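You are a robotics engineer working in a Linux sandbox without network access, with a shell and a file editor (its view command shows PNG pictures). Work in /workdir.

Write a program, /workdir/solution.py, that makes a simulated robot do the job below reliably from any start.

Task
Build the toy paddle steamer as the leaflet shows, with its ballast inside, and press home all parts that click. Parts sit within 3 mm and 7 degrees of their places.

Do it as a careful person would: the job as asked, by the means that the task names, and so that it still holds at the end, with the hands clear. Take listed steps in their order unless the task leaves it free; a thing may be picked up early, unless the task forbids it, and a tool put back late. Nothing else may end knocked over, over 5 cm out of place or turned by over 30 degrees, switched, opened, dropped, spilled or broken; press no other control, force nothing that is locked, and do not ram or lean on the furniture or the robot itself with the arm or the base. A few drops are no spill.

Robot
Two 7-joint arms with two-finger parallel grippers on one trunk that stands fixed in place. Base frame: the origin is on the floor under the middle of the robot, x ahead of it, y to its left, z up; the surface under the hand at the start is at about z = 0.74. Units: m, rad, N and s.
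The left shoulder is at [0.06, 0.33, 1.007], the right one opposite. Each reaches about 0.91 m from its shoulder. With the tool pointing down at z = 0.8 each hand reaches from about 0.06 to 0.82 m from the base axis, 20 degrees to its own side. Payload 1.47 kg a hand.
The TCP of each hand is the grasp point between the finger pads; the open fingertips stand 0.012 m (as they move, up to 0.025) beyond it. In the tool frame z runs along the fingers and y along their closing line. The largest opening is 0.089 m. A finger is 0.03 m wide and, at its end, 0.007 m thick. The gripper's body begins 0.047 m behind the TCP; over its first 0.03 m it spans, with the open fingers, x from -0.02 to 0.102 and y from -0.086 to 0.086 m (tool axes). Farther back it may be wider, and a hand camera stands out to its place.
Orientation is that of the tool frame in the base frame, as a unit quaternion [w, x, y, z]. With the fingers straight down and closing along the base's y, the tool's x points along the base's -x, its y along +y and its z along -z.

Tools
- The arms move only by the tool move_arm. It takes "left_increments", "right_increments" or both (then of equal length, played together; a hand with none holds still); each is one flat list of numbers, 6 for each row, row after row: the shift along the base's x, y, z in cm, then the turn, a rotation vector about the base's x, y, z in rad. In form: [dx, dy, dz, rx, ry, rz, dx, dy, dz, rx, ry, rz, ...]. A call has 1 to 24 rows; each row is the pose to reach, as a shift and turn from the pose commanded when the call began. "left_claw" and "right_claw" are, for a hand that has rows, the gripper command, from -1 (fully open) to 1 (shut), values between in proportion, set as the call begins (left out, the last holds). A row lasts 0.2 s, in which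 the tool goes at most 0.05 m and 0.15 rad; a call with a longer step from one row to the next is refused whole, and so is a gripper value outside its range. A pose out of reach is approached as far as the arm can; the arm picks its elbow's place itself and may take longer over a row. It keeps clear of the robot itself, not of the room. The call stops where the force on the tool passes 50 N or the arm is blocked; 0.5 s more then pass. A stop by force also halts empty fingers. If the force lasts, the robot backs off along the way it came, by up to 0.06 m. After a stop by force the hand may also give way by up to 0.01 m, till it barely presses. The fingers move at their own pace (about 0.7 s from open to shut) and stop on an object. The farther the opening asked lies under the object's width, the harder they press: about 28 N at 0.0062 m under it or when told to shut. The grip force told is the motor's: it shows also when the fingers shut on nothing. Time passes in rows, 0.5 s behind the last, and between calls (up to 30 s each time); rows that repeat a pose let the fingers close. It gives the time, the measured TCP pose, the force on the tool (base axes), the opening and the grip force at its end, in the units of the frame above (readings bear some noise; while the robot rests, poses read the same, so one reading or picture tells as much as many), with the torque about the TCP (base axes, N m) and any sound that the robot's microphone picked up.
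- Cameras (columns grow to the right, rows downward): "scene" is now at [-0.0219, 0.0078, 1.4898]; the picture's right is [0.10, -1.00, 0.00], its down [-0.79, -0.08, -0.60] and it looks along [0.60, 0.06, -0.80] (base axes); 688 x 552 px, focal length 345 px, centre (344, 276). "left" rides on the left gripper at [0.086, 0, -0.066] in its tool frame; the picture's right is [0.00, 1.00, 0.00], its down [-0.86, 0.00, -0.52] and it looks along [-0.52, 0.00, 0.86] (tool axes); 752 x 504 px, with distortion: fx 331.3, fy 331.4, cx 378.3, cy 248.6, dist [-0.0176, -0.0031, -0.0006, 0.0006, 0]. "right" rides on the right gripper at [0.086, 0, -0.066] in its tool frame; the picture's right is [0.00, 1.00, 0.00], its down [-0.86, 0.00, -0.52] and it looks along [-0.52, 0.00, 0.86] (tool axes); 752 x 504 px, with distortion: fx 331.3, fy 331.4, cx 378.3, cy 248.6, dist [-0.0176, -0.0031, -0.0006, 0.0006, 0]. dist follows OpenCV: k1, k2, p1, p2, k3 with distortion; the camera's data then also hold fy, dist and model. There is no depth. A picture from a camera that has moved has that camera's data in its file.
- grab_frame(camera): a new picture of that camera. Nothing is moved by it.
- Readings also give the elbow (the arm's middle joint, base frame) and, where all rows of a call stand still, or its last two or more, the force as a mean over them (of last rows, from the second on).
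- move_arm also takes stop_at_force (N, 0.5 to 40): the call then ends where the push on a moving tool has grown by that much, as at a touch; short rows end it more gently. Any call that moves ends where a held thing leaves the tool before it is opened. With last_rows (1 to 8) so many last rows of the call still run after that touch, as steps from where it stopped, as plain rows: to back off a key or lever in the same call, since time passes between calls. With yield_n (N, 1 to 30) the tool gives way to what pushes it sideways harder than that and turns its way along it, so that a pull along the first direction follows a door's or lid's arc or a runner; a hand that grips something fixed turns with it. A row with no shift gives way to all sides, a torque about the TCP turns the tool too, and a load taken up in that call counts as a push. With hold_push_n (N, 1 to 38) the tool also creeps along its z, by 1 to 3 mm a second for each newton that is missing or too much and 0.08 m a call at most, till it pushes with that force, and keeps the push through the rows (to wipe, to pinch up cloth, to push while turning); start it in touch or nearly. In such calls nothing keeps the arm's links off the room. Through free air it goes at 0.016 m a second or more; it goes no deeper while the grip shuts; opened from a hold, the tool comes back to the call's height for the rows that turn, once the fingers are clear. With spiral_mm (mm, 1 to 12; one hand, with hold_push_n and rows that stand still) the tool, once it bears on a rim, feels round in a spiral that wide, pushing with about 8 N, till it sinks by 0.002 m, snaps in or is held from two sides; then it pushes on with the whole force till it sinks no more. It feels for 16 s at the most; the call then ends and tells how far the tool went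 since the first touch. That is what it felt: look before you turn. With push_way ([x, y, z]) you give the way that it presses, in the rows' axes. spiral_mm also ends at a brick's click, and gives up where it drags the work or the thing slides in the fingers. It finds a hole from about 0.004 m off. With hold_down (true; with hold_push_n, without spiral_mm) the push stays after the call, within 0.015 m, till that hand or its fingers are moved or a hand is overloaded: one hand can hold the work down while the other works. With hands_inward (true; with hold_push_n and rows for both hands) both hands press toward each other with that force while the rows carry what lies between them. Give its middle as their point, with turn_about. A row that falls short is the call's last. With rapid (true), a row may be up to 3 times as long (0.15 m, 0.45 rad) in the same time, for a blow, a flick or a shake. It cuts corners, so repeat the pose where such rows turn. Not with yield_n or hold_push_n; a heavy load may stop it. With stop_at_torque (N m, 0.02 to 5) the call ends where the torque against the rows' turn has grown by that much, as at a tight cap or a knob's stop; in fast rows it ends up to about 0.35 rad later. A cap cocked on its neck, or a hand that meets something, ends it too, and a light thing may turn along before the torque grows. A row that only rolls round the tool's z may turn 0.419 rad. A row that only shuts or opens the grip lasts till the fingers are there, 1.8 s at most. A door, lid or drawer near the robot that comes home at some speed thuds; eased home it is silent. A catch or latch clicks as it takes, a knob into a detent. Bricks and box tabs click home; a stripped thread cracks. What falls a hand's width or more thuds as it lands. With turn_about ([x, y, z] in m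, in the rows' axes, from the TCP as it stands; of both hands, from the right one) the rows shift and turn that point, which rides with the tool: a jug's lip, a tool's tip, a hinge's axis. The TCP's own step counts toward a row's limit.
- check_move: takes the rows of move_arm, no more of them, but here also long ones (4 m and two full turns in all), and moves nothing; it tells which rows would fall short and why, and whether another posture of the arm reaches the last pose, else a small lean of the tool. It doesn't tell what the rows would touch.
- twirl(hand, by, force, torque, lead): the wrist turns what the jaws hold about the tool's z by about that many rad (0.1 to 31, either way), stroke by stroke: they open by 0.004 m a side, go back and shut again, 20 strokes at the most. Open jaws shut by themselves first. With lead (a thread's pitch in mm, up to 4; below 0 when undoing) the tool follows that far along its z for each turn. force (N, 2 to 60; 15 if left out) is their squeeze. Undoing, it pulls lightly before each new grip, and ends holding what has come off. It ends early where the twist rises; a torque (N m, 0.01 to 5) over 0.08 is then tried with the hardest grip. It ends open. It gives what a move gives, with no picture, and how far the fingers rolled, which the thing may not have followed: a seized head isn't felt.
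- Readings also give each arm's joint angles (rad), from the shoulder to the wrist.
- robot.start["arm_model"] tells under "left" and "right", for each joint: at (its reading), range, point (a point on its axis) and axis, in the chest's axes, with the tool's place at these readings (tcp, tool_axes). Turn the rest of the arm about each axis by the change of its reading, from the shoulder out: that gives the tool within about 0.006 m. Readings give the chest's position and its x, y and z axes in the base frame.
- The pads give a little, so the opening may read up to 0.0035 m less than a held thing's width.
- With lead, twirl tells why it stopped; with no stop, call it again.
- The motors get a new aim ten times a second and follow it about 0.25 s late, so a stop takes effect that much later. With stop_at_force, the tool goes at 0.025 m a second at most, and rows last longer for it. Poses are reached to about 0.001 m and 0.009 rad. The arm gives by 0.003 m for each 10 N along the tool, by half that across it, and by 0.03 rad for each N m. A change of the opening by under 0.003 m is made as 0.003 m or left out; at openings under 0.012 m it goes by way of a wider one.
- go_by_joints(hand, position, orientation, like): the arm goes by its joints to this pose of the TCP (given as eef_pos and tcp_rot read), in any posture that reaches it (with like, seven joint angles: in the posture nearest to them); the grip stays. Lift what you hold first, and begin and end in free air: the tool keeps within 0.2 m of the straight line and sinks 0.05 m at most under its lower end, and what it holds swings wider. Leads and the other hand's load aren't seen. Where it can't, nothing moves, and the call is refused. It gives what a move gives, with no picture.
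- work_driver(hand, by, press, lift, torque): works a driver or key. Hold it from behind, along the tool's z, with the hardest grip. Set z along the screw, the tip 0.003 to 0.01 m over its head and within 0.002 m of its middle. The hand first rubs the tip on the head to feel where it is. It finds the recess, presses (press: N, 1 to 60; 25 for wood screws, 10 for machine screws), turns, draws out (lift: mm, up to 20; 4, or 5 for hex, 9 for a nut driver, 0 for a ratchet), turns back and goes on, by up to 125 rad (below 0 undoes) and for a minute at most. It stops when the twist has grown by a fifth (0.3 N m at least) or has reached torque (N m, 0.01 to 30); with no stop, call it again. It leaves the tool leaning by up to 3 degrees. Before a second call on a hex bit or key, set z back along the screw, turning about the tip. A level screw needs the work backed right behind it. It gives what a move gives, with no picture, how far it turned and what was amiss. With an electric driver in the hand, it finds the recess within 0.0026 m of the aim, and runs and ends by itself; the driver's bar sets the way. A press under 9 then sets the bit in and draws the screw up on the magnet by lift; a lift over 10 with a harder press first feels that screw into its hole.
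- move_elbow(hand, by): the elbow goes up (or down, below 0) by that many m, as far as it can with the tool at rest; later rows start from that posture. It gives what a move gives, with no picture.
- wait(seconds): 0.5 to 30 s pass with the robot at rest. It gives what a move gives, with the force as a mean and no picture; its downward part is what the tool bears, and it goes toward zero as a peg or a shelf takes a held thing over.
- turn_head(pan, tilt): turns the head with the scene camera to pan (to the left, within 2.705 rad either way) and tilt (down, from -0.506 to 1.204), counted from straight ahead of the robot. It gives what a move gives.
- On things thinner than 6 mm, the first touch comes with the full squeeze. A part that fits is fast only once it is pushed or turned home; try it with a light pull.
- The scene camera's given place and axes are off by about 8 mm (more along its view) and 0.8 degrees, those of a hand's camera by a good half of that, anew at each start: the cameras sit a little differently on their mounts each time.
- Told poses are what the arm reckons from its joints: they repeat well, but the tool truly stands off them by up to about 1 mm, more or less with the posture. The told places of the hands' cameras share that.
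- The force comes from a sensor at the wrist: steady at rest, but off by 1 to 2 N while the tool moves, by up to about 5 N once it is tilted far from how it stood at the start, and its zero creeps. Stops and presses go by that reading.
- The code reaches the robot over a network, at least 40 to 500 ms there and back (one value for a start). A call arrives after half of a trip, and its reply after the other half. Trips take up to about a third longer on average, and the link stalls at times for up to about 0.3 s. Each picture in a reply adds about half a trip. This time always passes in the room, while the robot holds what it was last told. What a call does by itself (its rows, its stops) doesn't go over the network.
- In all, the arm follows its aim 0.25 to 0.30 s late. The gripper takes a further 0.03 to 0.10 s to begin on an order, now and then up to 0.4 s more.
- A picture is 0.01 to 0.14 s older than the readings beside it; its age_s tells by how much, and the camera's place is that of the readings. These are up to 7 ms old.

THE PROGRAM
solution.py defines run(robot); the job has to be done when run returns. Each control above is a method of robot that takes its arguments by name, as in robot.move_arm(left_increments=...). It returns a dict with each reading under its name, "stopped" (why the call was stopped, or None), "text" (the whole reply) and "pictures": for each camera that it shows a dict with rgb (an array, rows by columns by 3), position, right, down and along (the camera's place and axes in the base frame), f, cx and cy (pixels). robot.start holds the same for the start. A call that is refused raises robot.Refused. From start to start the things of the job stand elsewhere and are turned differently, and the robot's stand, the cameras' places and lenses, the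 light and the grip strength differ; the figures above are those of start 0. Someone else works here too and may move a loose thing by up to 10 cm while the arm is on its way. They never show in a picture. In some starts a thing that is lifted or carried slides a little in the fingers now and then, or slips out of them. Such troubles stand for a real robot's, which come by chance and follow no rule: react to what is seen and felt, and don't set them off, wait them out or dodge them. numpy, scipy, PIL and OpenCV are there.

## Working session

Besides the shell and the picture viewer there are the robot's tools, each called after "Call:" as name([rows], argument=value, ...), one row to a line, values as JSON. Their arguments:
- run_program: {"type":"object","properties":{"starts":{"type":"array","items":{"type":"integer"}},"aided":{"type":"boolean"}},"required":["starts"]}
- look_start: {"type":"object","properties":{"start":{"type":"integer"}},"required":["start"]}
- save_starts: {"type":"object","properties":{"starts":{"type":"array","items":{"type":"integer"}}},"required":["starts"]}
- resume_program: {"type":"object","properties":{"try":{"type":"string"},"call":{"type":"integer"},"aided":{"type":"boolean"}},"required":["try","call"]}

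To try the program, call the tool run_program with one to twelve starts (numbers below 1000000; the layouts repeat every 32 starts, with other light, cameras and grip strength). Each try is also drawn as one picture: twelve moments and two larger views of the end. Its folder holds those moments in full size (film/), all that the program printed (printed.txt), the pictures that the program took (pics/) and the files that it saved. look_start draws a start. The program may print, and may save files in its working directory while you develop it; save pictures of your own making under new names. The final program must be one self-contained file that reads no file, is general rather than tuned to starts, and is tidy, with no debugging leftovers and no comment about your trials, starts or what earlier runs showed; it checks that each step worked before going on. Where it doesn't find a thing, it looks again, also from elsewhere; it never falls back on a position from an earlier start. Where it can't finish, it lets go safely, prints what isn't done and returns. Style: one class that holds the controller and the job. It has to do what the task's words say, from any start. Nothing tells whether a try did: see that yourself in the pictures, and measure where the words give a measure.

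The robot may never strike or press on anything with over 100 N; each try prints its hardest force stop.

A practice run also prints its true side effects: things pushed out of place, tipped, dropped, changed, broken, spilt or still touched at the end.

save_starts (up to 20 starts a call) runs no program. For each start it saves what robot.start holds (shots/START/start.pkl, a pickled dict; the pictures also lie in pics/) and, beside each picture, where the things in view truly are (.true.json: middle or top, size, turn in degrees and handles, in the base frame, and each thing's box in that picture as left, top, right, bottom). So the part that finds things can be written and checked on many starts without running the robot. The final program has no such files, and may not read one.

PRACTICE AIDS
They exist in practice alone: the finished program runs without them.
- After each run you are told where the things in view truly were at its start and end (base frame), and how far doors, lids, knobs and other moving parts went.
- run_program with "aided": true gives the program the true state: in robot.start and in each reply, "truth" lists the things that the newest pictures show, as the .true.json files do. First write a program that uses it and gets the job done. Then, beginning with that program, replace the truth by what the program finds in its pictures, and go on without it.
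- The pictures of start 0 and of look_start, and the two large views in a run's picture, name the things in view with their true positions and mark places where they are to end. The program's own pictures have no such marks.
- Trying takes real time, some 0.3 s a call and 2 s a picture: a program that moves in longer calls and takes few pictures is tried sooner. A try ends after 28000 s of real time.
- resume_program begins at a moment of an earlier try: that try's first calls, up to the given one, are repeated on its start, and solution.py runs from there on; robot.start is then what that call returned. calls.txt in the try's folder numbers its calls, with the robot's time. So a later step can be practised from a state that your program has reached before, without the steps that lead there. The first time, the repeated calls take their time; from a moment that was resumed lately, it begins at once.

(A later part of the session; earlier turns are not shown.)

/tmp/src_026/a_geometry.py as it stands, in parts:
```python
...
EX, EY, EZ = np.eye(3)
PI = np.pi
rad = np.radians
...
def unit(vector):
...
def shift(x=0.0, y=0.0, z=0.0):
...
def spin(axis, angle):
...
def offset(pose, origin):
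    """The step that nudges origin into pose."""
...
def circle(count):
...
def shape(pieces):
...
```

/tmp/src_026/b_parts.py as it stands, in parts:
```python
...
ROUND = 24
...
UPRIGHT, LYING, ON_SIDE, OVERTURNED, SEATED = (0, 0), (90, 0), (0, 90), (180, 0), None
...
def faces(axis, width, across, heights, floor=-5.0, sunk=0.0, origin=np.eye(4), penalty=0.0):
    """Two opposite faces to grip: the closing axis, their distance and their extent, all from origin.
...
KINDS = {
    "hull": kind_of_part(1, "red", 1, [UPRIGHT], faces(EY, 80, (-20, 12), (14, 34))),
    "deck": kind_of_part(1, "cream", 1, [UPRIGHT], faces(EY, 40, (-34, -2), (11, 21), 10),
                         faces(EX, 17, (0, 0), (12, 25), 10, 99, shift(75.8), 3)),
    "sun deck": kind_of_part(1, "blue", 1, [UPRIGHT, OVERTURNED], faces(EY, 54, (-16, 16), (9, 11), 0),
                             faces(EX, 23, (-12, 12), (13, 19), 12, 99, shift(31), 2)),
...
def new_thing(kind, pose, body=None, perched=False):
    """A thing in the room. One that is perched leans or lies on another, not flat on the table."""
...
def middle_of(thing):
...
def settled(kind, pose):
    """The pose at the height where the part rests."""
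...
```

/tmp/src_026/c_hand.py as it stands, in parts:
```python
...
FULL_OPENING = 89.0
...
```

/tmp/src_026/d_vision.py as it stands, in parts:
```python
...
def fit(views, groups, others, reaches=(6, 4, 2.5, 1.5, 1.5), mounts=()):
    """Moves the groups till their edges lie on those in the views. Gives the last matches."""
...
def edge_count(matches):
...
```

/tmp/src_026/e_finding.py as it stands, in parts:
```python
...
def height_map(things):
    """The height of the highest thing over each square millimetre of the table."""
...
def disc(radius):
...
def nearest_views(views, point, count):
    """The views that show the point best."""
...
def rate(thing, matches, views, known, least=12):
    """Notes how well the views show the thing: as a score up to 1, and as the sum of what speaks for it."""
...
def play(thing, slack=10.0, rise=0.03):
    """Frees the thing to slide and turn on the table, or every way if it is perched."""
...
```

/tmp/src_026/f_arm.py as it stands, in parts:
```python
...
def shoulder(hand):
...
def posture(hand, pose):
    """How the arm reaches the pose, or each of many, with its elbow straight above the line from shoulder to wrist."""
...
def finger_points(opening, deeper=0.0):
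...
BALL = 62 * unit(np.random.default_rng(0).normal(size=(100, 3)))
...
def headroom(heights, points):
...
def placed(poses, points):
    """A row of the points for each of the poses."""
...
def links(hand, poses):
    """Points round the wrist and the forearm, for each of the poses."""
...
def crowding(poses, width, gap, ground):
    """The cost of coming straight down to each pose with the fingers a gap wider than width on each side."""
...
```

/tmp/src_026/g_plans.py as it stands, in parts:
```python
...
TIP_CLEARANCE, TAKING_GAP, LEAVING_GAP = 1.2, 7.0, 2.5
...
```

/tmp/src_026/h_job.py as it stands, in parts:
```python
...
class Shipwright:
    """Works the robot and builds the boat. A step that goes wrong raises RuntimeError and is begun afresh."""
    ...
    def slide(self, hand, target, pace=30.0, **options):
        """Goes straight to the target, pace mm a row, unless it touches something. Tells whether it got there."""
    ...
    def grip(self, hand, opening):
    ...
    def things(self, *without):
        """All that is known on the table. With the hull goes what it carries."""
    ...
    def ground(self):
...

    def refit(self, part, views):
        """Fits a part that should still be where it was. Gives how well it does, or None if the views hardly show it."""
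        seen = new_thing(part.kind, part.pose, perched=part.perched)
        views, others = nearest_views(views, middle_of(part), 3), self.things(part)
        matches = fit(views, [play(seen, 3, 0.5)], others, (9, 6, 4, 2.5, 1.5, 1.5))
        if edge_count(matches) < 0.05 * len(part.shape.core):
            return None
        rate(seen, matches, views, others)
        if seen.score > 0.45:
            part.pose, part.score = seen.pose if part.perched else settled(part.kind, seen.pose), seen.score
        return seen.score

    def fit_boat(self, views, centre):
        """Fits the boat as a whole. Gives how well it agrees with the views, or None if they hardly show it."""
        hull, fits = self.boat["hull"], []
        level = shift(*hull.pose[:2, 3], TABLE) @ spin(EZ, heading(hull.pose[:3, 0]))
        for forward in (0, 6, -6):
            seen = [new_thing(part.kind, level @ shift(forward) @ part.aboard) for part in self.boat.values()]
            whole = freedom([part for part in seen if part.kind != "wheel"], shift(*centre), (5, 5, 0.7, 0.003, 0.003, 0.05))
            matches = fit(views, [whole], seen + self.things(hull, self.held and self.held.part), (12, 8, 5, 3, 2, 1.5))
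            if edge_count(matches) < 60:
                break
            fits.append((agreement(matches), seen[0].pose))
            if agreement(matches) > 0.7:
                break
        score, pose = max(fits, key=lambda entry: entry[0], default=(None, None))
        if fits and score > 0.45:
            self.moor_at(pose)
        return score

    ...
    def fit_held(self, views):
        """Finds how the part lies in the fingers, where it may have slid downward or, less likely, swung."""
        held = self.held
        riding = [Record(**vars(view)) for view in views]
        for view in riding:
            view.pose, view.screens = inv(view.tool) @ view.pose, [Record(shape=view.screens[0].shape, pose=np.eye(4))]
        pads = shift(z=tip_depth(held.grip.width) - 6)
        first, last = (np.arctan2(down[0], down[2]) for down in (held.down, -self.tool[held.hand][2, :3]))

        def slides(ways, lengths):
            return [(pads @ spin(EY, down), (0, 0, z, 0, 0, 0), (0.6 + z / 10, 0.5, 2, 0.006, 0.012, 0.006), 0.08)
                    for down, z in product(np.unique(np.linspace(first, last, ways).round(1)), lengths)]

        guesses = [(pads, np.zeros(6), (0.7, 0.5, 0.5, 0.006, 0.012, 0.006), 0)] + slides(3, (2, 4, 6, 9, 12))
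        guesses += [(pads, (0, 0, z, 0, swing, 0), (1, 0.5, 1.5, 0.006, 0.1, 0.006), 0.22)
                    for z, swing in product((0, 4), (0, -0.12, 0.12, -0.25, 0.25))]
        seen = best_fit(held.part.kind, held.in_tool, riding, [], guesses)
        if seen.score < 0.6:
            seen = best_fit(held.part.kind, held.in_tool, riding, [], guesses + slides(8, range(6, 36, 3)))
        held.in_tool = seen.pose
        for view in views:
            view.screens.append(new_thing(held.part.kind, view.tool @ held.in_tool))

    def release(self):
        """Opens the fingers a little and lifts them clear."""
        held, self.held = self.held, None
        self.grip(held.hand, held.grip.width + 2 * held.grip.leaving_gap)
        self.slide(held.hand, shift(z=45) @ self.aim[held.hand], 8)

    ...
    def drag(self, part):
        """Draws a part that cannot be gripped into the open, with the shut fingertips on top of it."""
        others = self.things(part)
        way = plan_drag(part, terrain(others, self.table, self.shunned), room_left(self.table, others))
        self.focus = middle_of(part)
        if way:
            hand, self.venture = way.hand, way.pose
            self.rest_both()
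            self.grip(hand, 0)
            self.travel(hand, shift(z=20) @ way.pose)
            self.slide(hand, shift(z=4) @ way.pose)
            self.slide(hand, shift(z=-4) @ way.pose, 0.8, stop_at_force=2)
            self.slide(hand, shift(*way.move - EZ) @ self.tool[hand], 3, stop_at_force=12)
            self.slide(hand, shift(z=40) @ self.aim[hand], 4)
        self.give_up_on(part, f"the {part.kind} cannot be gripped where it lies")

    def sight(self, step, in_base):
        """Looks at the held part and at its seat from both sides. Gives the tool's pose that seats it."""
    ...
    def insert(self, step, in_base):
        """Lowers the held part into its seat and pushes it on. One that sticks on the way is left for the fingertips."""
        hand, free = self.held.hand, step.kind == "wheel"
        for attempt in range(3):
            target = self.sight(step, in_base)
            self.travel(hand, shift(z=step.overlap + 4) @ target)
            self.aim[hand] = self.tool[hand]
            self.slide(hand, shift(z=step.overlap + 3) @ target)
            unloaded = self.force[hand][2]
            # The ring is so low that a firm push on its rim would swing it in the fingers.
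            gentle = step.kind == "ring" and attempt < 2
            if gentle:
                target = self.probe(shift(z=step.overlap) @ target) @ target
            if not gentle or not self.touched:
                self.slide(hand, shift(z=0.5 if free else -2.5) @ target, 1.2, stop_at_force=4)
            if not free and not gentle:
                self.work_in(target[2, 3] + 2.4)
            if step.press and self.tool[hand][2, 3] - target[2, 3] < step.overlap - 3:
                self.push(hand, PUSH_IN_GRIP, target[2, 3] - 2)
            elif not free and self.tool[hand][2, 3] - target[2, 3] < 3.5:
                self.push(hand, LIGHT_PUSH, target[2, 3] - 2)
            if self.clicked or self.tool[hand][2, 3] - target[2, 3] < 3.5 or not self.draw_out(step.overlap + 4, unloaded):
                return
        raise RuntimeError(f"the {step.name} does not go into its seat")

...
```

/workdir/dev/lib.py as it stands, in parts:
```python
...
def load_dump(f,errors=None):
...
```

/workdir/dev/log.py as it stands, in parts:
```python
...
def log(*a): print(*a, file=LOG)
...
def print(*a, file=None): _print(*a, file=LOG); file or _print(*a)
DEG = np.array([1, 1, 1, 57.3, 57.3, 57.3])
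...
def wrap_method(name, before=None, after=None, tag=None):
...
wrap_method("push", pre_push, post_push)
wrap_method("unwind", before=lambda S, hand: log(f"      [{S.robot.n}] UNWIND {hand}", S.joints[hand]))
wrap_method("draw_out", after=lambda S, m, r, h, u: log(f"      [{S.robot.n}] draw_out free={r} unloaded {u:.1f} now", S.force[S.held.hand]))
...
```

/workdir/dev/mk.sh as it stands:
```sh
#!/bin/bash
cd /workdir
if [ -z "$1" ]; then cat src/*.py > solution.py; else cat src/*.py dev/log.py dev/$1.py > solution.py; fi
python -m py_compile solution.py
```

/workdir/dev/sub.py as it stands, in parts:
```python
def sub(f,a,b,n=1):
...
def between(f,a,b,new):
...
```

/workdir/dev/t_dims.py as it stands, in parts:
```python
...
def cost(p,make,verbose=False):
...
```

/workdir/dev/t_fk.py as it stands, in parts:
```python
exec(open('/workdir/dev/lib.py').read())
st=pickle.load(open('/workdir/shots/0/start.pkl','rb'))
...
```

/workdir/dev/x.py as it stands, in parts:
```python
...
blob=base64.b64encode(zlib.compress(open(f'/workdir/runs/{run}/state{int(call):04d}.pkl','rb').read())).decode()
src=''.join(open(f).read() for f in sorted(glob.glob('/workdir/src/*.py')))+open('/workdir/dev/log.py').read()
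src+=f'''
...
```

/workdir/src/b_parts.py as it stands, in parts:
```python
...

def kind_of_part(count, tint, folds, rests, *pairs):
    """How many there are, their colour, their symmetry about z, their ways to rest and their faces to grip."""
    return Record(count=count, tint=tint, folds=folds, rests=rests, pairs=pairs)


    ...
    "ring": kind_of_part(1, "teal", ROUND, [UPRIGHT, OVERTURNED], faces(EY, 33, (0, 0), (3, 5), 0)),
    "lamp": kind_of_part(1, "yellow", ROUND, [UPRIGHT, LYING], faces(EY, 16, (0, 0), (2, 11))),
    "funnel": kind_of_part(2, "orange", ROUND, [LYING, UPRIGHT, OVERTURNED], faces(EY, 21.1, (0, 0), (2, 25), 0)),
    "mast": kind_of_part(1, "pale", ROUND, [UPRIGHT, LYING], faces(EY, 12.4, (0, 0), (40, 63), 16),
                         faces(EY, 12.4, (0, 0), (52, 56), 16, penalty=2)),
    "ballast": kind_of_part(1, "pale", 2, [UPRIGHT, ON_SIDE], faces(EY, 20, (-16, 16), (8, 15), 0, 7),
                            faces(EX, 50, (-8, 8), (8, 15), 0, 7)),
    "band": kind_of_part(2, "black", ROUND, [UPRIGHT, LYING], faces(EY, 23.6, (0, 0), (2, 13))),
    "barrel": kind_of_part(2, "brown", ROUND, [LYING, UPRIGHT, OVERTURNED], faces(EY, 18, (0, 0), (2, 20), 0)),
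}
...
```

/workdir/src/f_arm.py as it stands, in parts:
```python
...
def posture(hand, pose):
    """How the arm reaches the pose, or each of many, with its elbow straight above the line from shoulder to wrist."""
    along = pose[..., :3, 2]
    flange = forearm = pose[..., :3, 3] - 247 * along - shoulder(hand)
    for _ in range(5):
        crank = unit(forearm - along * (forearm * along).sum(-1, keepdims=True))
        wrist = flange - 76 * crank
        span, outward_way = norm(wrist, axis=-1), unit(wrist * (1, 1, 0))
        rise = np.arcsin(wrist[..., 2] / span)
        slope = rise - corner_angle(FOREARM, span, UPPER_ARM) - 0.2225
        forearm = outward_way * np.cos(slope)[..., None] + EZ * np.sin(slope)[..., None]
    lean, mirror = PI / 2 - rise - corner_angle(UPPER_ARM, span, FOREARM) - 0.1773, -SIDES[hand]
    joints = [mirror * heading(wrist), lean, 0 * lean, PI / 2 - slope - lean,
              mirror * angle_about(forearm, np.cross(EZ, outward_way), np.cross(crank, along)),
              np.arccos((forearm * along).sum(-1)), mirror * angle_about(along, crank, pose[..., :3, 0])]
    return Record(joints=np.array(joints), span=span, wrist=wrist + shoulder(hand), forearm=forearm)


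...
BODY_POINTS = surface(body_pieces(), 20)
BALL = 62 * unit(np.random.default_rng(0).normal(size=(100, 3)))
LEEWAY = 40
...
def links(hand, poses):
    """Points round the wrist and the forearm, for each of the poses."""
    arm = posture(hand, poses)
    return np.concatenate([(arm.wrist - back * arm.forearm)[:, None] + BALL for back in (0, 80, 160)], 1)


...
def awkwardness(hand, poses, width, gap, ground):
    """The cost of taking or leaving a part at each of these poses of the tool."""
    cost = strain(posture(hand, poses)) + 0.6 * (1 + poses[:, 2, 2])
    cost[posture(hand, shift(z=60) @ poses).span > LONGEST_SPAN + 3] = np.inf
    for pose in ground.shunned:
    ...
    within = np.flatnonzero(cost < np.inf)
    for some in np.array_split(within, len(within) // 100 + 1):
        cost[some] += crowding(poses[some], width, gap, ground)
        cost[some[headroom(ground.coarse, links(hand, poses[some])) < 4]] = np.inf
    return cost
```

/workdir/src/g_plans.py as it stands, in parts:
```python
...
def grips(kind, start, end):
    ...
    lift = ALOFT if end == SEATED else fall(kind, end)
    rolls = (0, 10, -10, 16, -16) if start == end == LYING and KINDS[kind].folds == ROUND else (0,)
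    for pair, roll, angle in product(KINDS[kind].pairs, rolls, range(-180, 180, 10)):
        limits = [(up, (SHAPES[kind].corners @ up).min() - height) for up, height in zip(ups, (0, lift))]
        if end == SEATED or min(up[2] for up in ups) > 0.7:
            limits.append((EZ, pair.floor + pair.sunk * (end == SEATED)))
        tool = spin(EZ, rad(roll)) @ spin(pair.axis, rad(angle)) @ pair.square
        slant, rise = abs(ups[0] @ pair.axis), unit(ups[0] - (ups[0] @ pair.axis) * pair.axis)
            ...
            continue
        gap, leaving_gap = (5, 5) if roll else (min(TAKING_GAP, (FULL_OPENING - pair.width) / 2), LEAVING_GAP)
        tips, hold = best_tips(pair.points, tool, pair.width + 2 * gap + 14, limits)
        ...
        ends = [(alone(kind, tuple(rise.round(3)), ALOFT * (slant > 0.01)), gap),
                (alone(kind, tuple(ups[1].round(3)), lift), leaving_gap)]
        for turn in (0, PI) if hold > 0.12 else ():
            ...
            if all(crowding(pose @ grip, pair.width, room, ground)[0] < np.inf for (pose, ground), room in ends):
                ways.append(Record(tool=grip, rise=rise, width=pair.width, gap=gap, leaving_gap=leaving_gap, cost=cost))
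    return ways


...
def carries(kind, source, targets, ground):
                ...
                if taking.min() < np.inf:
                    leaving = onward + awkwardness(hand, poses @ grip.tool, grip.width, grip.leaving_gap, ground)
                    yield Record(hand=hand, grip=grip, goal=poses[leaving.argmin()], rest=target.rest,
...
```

```bash
cd /workdir; cat dev/sub.py; cat > /tmp/e.py <<'E'
exec(open('/workdir/dev/sub.py').read())
sub('b_parts','''def kind_of_part(''','''def end_faces(length):
    """The ends of a round part that lies: gripped in the middle, or off it where something is close beside."""
    return [faces(EY, length, (-4, 4), (-4, 4), origin=shift(0, aside, length / 2) @ spin(EX, PI / 2), penalty=penalty)
            for aside, penalty in ((0, 1), (9, 2.5), (-9, 2.5))]


def kind_of_part(''')
sub('b_parts','faces(EY, 16, (0, 0), (2, 11))),','faces(EY, 16, (0, 0), (2, 11)), *end_faces(18)),')
sub('b_parts','faces(EY, 21.1, (0, 0), (2, 25), 0)),','faces(EY, 21.1, (0, 0), (2, 25), 0),\n                           *end_faces(46)),')
sub('b_parts','faces(EY, 12.4, (0, 0), (52, 56), 16, penalty=2)),','faces(EY, 12.4, (0, 0), (52, 56), 16, penalty=2), *end_faces(74)),')
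sub('b_parts','faces(EY, 23.6, (0, 0), (2, 13))),','faces(EY, 23.6, (0, 0), (2, 13)), *end_faces(14)),')
sub('b_parts','faces(EY, 18, (0, 0), (2, 20), 0)),','faces(EY, 18, (0, 0), (2, 20), 0),\n                           *end_faces(22)),')
sub('g_plans','''    rolls = (0, 10, -10, 16, -16) if start == end == LYING and KINDS[kind].folds == ROUND else (0,)
    for pair, roll, angle in product(KINDS[kind].pairs, rolls, range(-180, 180, 10)):''','''    for pair, angle in product(KINDS[kind].pairs, range(-180, 180, 10)):''')
sub('g_plans','tool = spin(EZ, rad(roll)) @ spin(pair.axis','tool = spin(pair.axis')
sub('g_plans','gap, leaving_gap = (5, 5) if roll else (min(TAKING_GAP, (FULL_OPENING - pair.width) / 2), LEAVING_GAP)','gap = min(TAKING_GAP, (FULL_OPENING - pair.width) / 2)')
sub('g_plans','lift), leaving_gap)]','lift), LEAVING_GAP)]')
sub('g_plans','gap=gap, leaving_gap=leaving_gap, cost','gap=gap, cost')
sub('g_plans','grip.width, grip.leaving_gap, ground)','grip.width, LEAVING_GAP, ground)')
sub('h_job','2 * held.grip.leaving_gap','2 * LEAVING_GAP')
sub('f_arm','''BALL = 62 * unit(np.random.default_rng(0).normal(size=(100, 3)))''','''HALF_BALL = 62 * np.vstack([np.cos(dip) * circle(count) - np.sin(dip) * EZ
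                            for dip, count in ((0, 16), (0.4, 15), (0.8, 11), (1.2, 6), (PI / 2, 1))])''')
sub('f_arm','''    return Record(joints=np.array(joints), span=span, wrist=wrist + shoulder(hand), forearm=forearm)''','''    return Record(joints=np.array(joints), span=span, wrist=wrist + shoulder(hand), forearm=forearm,
                  hinge=np.cross(crank, along))''')
sub('f_arm','''    """Points round the wrist and the forearm, for each of the poses."""
    arm = posture(hand, poses)
    return np.concatenate([(arm.wrist - back * arm.forearm)[:, None] + BALL for back in (0, 80, 160)], 1)''','''    """Points under the wrist, which is wide along its hinge, and under the forearm, for each of the poses."""
    arm = posture(hand, poses)
    middles = (35 * arm.hinge, -35 * arm.hinge, -70 * arm.forearm, -150 * arm.forearm)
    return np.concatenate([(arm.wrist + middle)[:, None] + HALF_BALL for middle in middles], 1)''')
sub('f_arm','''        cost[some] += crowding(poses[some], width, gap, ground)
        cost[some[headroom(ground.coarse, links(hand, poses[some])) < 4]] = np.inf
''','''        room = headroom(ground.coarse, links(hand, poses[some]))
        cost[some] += crowding(poses[some], width, gap, ground) + np.where(room > 4, np.maximum(0, 30 - room) / 15, np.inf)
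''')
between('h_job','    def refit(self','    def fit_boat(self','''    def refit(self, part, views):
        """Fits a part that should still be near where it was. Gives how well it does, or None if the views hardly show it."""
        views, others, fits = nearest_views(views, middle_of(part), 3), self.things(part), []
        for aside in np.r_[[np.zeros(3)], 9 * circle(6)]:
            seen = new_thing(part.kind, shift(*aside) @ part.pose, perched=part.perched)
            matches = fit(views, [play(seen, 3, 0.5)], others, (9, 6, 4, 2.5, 1.5, 1.5))
            if not fits and edge_count(matches) < 0.05 * len(part.shape.core):
                return None
            rate(seen, matches, views, others)
            fits.append((seen.score - 0.1 * bool(fits), seen.pose))
            if fits[-1][0] > 0.75:
                break
        score, pose = max(fits, key=lambda entry: entry[0])
        if score > 0.45:
            part.pose = pose if part.perched else settled(part.kind, pose)
        return score

''')
sub('h_job','''        guesses += [(pads, (0, 0, z, 0, swing, 0), (1, 0.5, 1.5, 0.006, 0.1, 0.006), 0.22)
''','''        guesses += [(pads, (x, 0, 0, 0, 0, 0), (1.5, 0.5, 0.7, 0.006, 0.012, 0.006), 0.18) for x in (-8, -4, 4, 8)]
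        guesses += [(pads, (0, 0, z, 0, swing, 0), (1, 0.5, 1.5, 0.006, 0.1, 0.006), 0.22)
''')
sub('h_job','where it may have slid downward or, less likely, swung.','where it may have slid downward or, less likely, aside or round.')
sub('h_job','self.slide(hand, shift(z=-4) @ way.pose, 0.8, stop_at_force=2)','self.slide(hand, shift(z=-9) @ way.pose, 0.8, stop_at_force=2.5)')
sub('h_job','''            target = self.sight(step, in_base)
''','''            target, unloaded = self.sight(step, in_base), self.force[hand][2]
            heights = cv2.erode(height_map(self.things(self.held.part)), disc(2))
            if headroom(heights, placed(target, finger_points(round(self.opening[hand]))))[0] < -2.5:
                raise RuntimeError(f"the {step.name} has shifted in the fingers, which would meet the boat")
''')
sub('h_job','''            unloaded = self.force[hand][2]
''','')
E
python /tmp/e.py; grep -n "\.score" src/h_job.py | head -30
```

```text
def sub(f,a,b,n=1):
    f='/workdir/'+f
    s=open(f).read(); assert s.count(a)>=1,(f,a); open(f,'w').write(s.replace(a,b) if n==0 else s.replace(a,b,n))
def between(f,a,b,new):
    f='/workdir/'+f
    s=open(f).read(); i=s.index(a); j=s.index(b,i) if b else len(s); open(f,'w').write(s[:i]+new+s[j:])
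82:        part.score = agreement(fit(views, [freedom([part], origin, spread)], others, reaches))
83:        found.append((part.score - doubt, part))
346:        if seen.score > 0.45:
347:            part.pose, part.score = seen.pose if part.perched else settled(part.kind, seen.pose), seen.score
348:        return seen.score
395:        if len(views) > 1 and not any(part.score > 0.78 for part in found):
398:            if part.score > least:
428:        return (seen.score > 0.4 and norm(miss - proud * EZ) < 2.5
495:        if seen.score < 0.6:Traceback (most recent call last):
  File "/tmp/e.py", line 2, in <module>
    sub('b_parts','''def kind_of_part(''','''def end_faces(length):
    ~~~^^^^^^^^^^^^^^^^^^^^^^^^^^^^^^^^^^^^^^^^^^^^^^^^^^^^^^^^^^^^
        """The ends of a round part that lies: gripped in the middle, or off it where something is close beside."""
        ^^^^^^^^^^^^^^^^^^^^^^^^^^^^^^^^^^^^^^^^^^^^^^^^^^^^^^^^^^^^^^^^^^^^^^^^^^^^^^^^^^^^^^^^^^^^^^^^^^^^^^^^^^^
    ...<3 lines>...
    
    
    def kind_of_part(''')
    ^^^^^^^^^^^^^^^^^^^^^
  File "<string>", line 3, in sub
FileNotFoundError: [Errno 2] No such file or directory: '/workdir/b_parts'
```

```bash
cd /workdir; cat > dev/sub.py <<'E'
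def _p(f): return '/workdir/'+(f if '/' in f else f'src/{f}.py')
def sub(f,a,b,n=1):
    f=_p(f)
    s=open(f).read(); assert s.count(a)>=1,(f,a); open(f,'w').write(s.replace(a,b) if n==0 else s.replace(a,b,n))
def between(f,a,b,new):
    f=_p(f)
    s=open(f).read(); i=s.index(a); j=s.index(b,i) if b else len(s); open(f,'w').write(s[:i]+new+s[j:])
E
python /tmp/e.py && python - <<'E'
exec(open('/workdir/dev/sub.py').read())
sub('dev/log.py','wrap_method("unwind"','wrap_method("refit", lambda S, p, v: p.pose, lambda S, P, r, p, v: (setattr(p, "score", r or 0), norm((p.pose - P)[:3, 3]) > 5 and log("  refit moved", p.kind, offset(p.pose, P) * DEG, round(r, 2))))\nwrap_method("unwind"')
E
grep -n "def circle" -A4 src/a_geometry.py; awk 'length>130{print FILENAME": "FNR}' src/*.py; cat > /tmp/t.py <<'E'
exec(open('/workdir/dev/lib.py').read())
# refit from the logged pose and from displaced ones
rng=np.random.default_rng(0)
for run in ('026_start74','026_start36'):
  for f in sorted(glob.glob(f'/workdir/runs/{run}/v*_pick_*.pkl')):
    kind=f.split('_pick_')[1][:-4].replace('_',' ')
    if kind=='hull': continue
    v=load_dump(f); S=Shipwright.__new__(Shipwright); S.fixtures=[]; S.boat={}; S.loose=v.things
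    part=min([t for t in v.things if t.kind==kind],key=lambda t:norm(middle_of(t)-v.tool[:3,3])); P=part.pose; out=[]
    for d in (0,6,10,14):
        a=rng.uniform(0,7); part.pose=shift(d*np.cos(a),d*np.sin(a),0)@P; t=time.time(); r=S.refit(part,[v])
        out.append(f'{r or 0:.2f} {norm((part.pose-P)[:3,3]):4.1f}')
    print(v.name.ljust(24),' | '.join(out))
E
python /tmp/t.py
```

```text
75:def circle(count):
76-    angles = (np.arange(count) + 0.5) * 2 * PI / count
77-    return np.c_[np.cos(angles), np.sin(angles), np.zeros(count)]
78-
79-
v0052_pick_ballast       0.67  0.1 | 0.67  0.1 | 0.58  0.0 | 0.35 14.0
v0082_pick_wheel         0.85  0.0 | 0.85  0.1 | 0.75  0.1 | 0.38 14.0
v0101_pick_deck          0.87  0.0 | 0.87  0.0 | 0.78  0.0 | 0.52  1.0
v0141_pick_cabin         0.95  0.0 | 0.69  3.4 | 0.86  0.0 | 0.59  3.4
v0159_pick_cabin         0.92  0.0 | 0.82  0.0 | 0.81  0.1 | 0.48  7.4
v0195_pick_cabin         0.98  1.5 | 0.88  1.5 | 0.88  1.5 | 0.88  1.5
v0201_pick_cabin         1.00  0.0 | 0.90  0.0 | 0.90  0.0 | 0.72  2.9
v0217_pick_cabin         0.86  0.0 | 0.75  0.0 | 0.76  0.0 | 0.36 14.0
v0252_pick_sun_deck      0.69  0.2 | 0.75  1.5 | 0.60  0.1 | 0.64  0.2
v0296_pick_funnel        0.81  0.0 | 0.72  0.0 | 0.71  0.0 | 0.72  0.1
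v0319_pick_funnel        0.84  0.0 | 0.75  0.0 | 0.75  0.0 | 0.75  0.0
v0337_pick_funnel        0.76  0.0 | 0.67  0.1 | 0.67  0.0 | 0.67  0.2
v0358_pick_band          0.79  0.0 | 0.80  0.1 | 0.70  0.0 | 0.69  0.1
v0384_pick_band          0.74  0.0 | 0.74  0.3 | 0.64  0.4 | 0.66  0.4
v0414_pick_wheelhouse    0.97  0.0 | 0.97  0.2 | 0.96  0.5 | 0.86  0.5
v0450_pick_wheelhouse    0.99  0.0 | 0.90  0.0 | 0.90  0.0 | 0.42 14.0
v0466_pick_wheelhouse    0.87  0.0 | 0.87  0.0 | 0.77  0.0 | 0.77  0.0
v0511_pick_roof          0.80  0.1 | 0.70  0.1 | 0.71  0.1 | 0.59  0.5
v0548_pick_roof          0.81  0.0 | 0.71  0.0 | 0.71  0.0 | 0.44 14.0
v0564_pick_roof          0.75  6.4 | 0.68  6.3 | 0.78  6.5 | 0.19 14.0
v0051_pick_ballast       0.82  0.0 | 0.72  0.0 | 0.72  0.0 | 0.72  0.1
v0076_pick_wheel         0.87  0.0 | 0.77  0.0 | 0.77  0.0 | 0.76  0.1
v0095_pick_deck          0.89  0.0 | 0.79  0.1 | 0.78  0.0 | 0.79  0.0
v0118_pick_cabin         0.98  0.0 | 0.62  3.1 | 0.87  0.0 | 0.87  0.0
v0141_pick_sun_deck      0.87  0.0 | 0.76  0.0 | 0.78  0.1 | 0.76  0.1
v0164_pick_funnel        0.90  0.0 | 0.91  0.0 | 0.80  0.0 | 0.37 14.0
v0185_pick_funnel        0.89  0.0 | 0.79  0.0 | 0.78  0.0 | 0.80  0.1
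v0200_pick_funnel        0.81  0.0 | 0.81  0.0 | 0.69  0.1 | 0.71  0.0
v0228_pick_funnel        0.84  0.0 | 0.83  0.0 | 0.75  0.0 | 0.74  0.0
v0252_pick_band          0.78  0.0 | 0.76  0.0 | 0.66  0.0 | 0.67  0.0
v0277_pick_band          0.80  0.0 | 0.76  0.3 | 0.71  0.0 | 0.63  0.1
v0305_pick_wheelhouse    0.92  0.0 | 0.92  0.0 | 0.82  0.0 | 0.82  0.0
v0347_pick_roof          0.86  0.0 | 0.77  0.0 | 0.74  0.1 | 0.76  0.0
v0389_pick_ring          0.84  0.0 | 0.84  0.0 | 0.74  0.0 | 0.74  0.1
v0434_pick_barrel        0.84  0.1 | 0.84  0.1 | 0.74  0.1 | 0.74  0.1
v0438_pick_barrel        0.84  0.0 | 0.83  0.1 | 0.74  0.0 | 0.39 14.0
v0480_pick_barrel        0.65  0.0 | 0.56  0.1 | 0.54  0.0 | 0.56  0.1
v0506_pick_barrel        0.86  0.0 | 0.76  0.0 | 0.76  0.1 | 0.76  0.1
v0522_pick_barrel        0.79  0.0 | 0.69  0.0 | 0.70  0.0 | 0.69  0.0
v0577_pick_barrel        0.72  0.0 | 0.71  0.1 | 0.61  0.0 | 0.28 14.0
v0592_pick_barrel        0.82  0.0 | 0.83  0.0 | 0.72  0.0 | 0.73  0.1
v0611_pick_barrel        0.76  0.0 | 0.74  0.1 | 0.67  0.1 | 0.66  0.0
v0638_pick_mast          0.79  0.0 | 0.72  0.5 | 0.70  0.0 | 0.67  0.0
v0663_pick_lamp          0.87  0.0 | 0.91  0.1 | 0.77  0.0 | 0.77  0.1
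```

```bash
cd /workdir; python - <<'E'
exec(open('/workdir/dev/sub.py').read())
between('h_job','    def refit(self','    def fit_boat(self','''    def refit(self, part, views):
        """Fits a part that should still be near where it was. Gives how well it does, or None if the views hardly show it."""
        views, others, score, pose = nearest_views(views, middle_of(part), 3), self.things(part), -1, part.pose
        for aside in np.r_[[np.zeros(3)], 9 * circle(6), 3.5 * circle(6)]:
            seen, doubt = new_thing(part.kind, shift(*aside) @ pose, perched=part.perched), 0.1 * aside.any()
            matches = fit(views, [play(seen, 3, 0.5)], others, (9, 6, 4, 2.5, 1.5, 1.5))
            if not doubt and edge_count(matches) < 0.05 * len(part.shape.core):
                return None
            rate(seen, matches, views, others)
            if seen.score - doubt > score:
                score, pose = seen.score - doubt, seen.pose if seen.score > 0.4 else pose
            if score > 0.75:
                break
        if score > 0.45:
            part.pose = pose if part.perched else settled(part.kind, pose)
        return score

''')
E
python /tmp/t.py | awk '{ if ($3>1 || $6>1 || $9>1 || $12>1) print }'; (time python dev/t_plan.py 9,12,2,4) 2>&1 | tail
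```

```text
v0052_pick_ballast       0.67  0.1 | 0.67  0.1 | 0.58  0.0 | 0.35 14.0
v0195_pick_cabin         0.98  1.5 | 0.88  1.5 | 0.88  1.5 | 0.88  1.5
v0217_pick_cabin         0.86  0.0 | 0.75  0.0 | 0.76  0.0 | 0.36 14.0
v0252_pick_sun_deck      0.69  0.2 | 0.75  1.5 | 0.62  0.0 | 0.64  0.2
v0564_pick_roof          0.77  6.4 | 0.77  6.4 | 0.77  6.4 | 0.19 14.0
v0577_pick_barrel        0.72  0.0 | 0.71  0.1 | 0.63  0.0 | 0.28 14.0
9 106 s hull [599. -83.] -93 funnel r4.7 t0/0>(90, 0) l3.1 t10/80>None; funnel r8.3 t20/20>(90, 0) l4.0 t20/70>None; barrel r5.9 t0/0>(90, 0) l4.4 t10/80>None; barrel r7.9 t10/10>(90, 0) r5.7 t10/80>None
12 23 s hull [583. 106.] 15 fetch 750 l2.1 t0/0>(0, 0) 631; deck l4.0 t10/10>None; funnel r5.7 t0/0>(90, 0) l3.9 t20/70>None; ring r3.7 t20/20>None; barrel r4.5 t10/80>None; barrel r6.7 t0/0>(90, 0) l4.6 t10/80>None
2 30 s hull [603.  98.] -70 funnel l4.6 t20/70>None; barrel l5.2 t10/80>None; barrel l8.3 t10/60>(20, 0) r2.1 t30/30>None
4 95 s hull [564.  -8.] -90 funnel l6.4 t0/0>(90, 0) l4.4 t20/70>None; barrel r6.7 t10/60>(20, 0) r1.6 t30/30>None; barrel l11.3 t10/10>(90, 0) l6.9 t10/60>(20, 0) r1.9 t10/10>None

real	4m14.898s
user	4m15.936s
sys	0m1.955s
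```

```bash
cd /workdir; python dev/x.py 026_start9 262 'ch=[j for j in JOINTS if j.name=="fore funnel"]
while "fore funnel" not in S.boat: S.advance(ch)'
```

```text
(no output)
```

Call:
resume_program(try="026_start9", call=262, aided=true)

```text
start 9: the program ran to its end; ended at 721 s after 42 calls; force stops 0; side effects: none; picture: runs/028_start9/film.png
truly, at the start (base frame, m): toy hull middle [0.6, -0.059, 0.76], turned -93.0 degrees; ballast block middle [0.544, 0.345, 0.748], turned 31.0 degrees; paddle wheel middle [0.442, 0.102, 0.762], turned -67.0 degrees; funnel band middle [0.727, -0.158, 0.747], turned -169.0 degrees; funnel band middle [0.468, 0.01, 0.747], turned 178.0 degrees; toy mast middle [0.58, -0.37, 0.781], turned -94.0 degrees; life ring middle [0.73, -0.295, 0.744], turned 15.0 degrees; main deck middle [0.669, 0.183, 0.753], turned -17.0 degrees; long cabin middle [0.542, 0.465, 0.755], turned -120.0 degrees; sun deck middle [0.763, 0.375, 0.752], turned 28.0 degrees; wheelhouse middle [0.436, -0.143, 0.753], turned -71.0 degrees; wheelhouse roof middle [0.494, -0.248, 0.747], turned 38.0 degrees; toy funnel middle [0.637, -0.27, 0.75], turned 168.0 degrees; toy barrel middle [0.539, -0.48, 0.749], turned -4.0 degrees; toy funnel middle [0.829, -0.337, 0.75], turned 96.0 degrees; toy barrel middle [0.719, -0.08, 0.749], turned 13.0 degrees
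truly, at the end (base frame, m): toy hull middle [0.602, -0.063, 0.76], turned -94.0 degrees; paddle wheel middle [0.61, 0.053, 0.77], turned -94.0 degrees; funnel band middle [0.468, 0.01, 0.747], turned 178.0 degrees; toy mast middle [0.58, -0.37, 0.781], turned -94.0 degrees; main deck middle [0.6, -0.087, 0.782], turned -94.0 degrees; long cabin middle [0.604, -0.041, 0.794], turned 86.0 degrees; sun deck middle [0.604, -0.041, 0.813], turned -94.0 degrees; wheelhouse middle [0.436, -0.143, 0.753], turned -71.0 degrees; wheelhouse roof middle [0.494, -0.248, 0.747], turned 38.0 degrees; toy funnel middle [0.606, -0.004, 0.836], turned 85.0 degrees; toy barrel middle [0.539, -0.48, 0.749], turned -4.0 degrees; toy funnel middle [0.604, -0.033, 0.836], turned -96.0 degrees; mast lamp middle [0.5, -0.377, 0.749], turned 39.0 degrees; mast holder middle [0.58, -0.37, 0.749], turned -94.0 degrees; leaflet middle [0.916, -0.027, 0.873], turned -90.0 degrees
```

```bash
cd /workdir; cat runs/028*/log.txt | cut -c1-200; python dev/sh.py 028_start9 268,276
```

```text
== [262] funnel -> (90, 0) right cost 9.3 w46 tilt 20/20 at [ 846. -406.] clock 621.7 real 12
  picked [-0.1  0.1  0.2] score 1.00 open 0.0 [ 0.   0.8 -0.1  0.8  0.2]
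  held [-0.1 -0.3 -0.1  0.1 -0.  -0.1] 0.96 other 0.96 [-0.5 -0.3  0.3  0.1 -0.  -0.1]
  [277] F3 stop [ 0.   0.4  2.9  0.2 -0.2 -0.2] f [0.9 0.3 1.4] open 0.0 [-0.2  1.2 -0.3  0.9  1.5]
== [279] funnel -> fore funnel left cost 4.5 w21.1 tilt 20/70 at [560. 145.] clock 669.2 real 59
  picked [ 1.7 -0.6 -0.5] score 0.89 open -0.7 [ 0.3  2.  -0.7  0.8  2. ]
  held [-0.8  0.5 -0.7  0.   0.1 -0. ] 0.70 other 0.73 [-0.4  0.5 -1.1  0.   0.2 -0. ]
  boat [ 1.  -0.4  0.9  0.  -0.2  0.2] 0.77
  [299] F4 stop [ 0.2  0.3  1.8 -0.  -0.4 -0.2] f [-0.5 -0.4  1.7] open -0.7 [ 0.4  1.4 -1.5  1.6 -0.8]
      [301] move_arm  snap
  push grip CLICK 7/2@1.4 10/4@0.2 4/1@0.2
```

View /tmp/m.png

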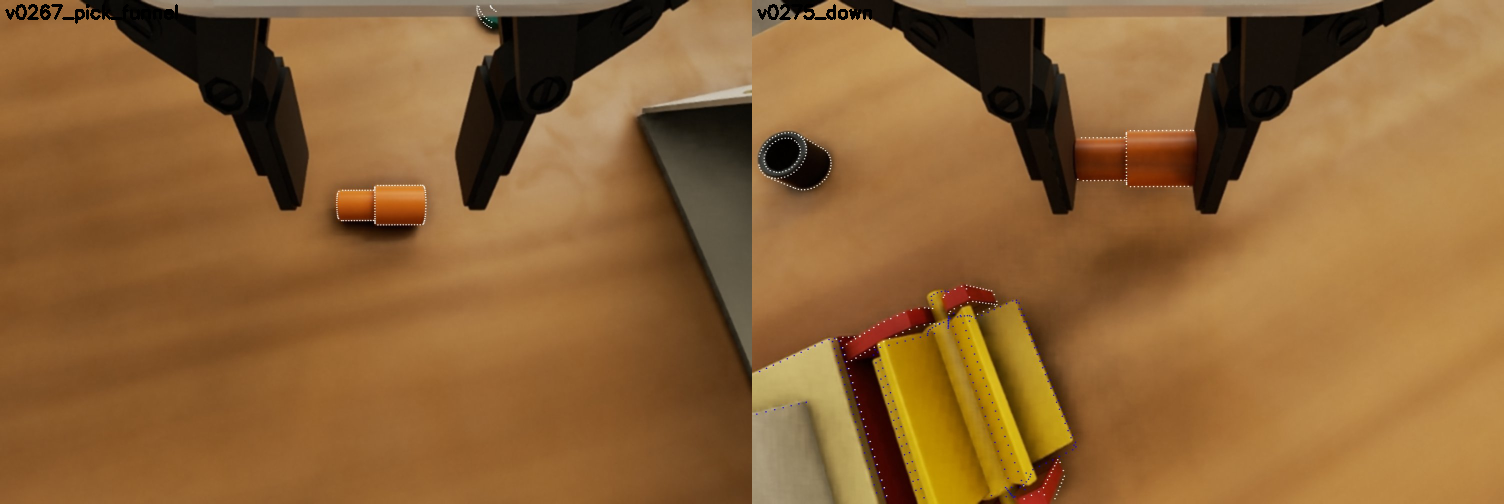

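```bash
cd /workdir; dev/mk.sh drop; rm -rf /tmp/src_029; cp -r src /tmp/src_029
```

```text
(no output)
```

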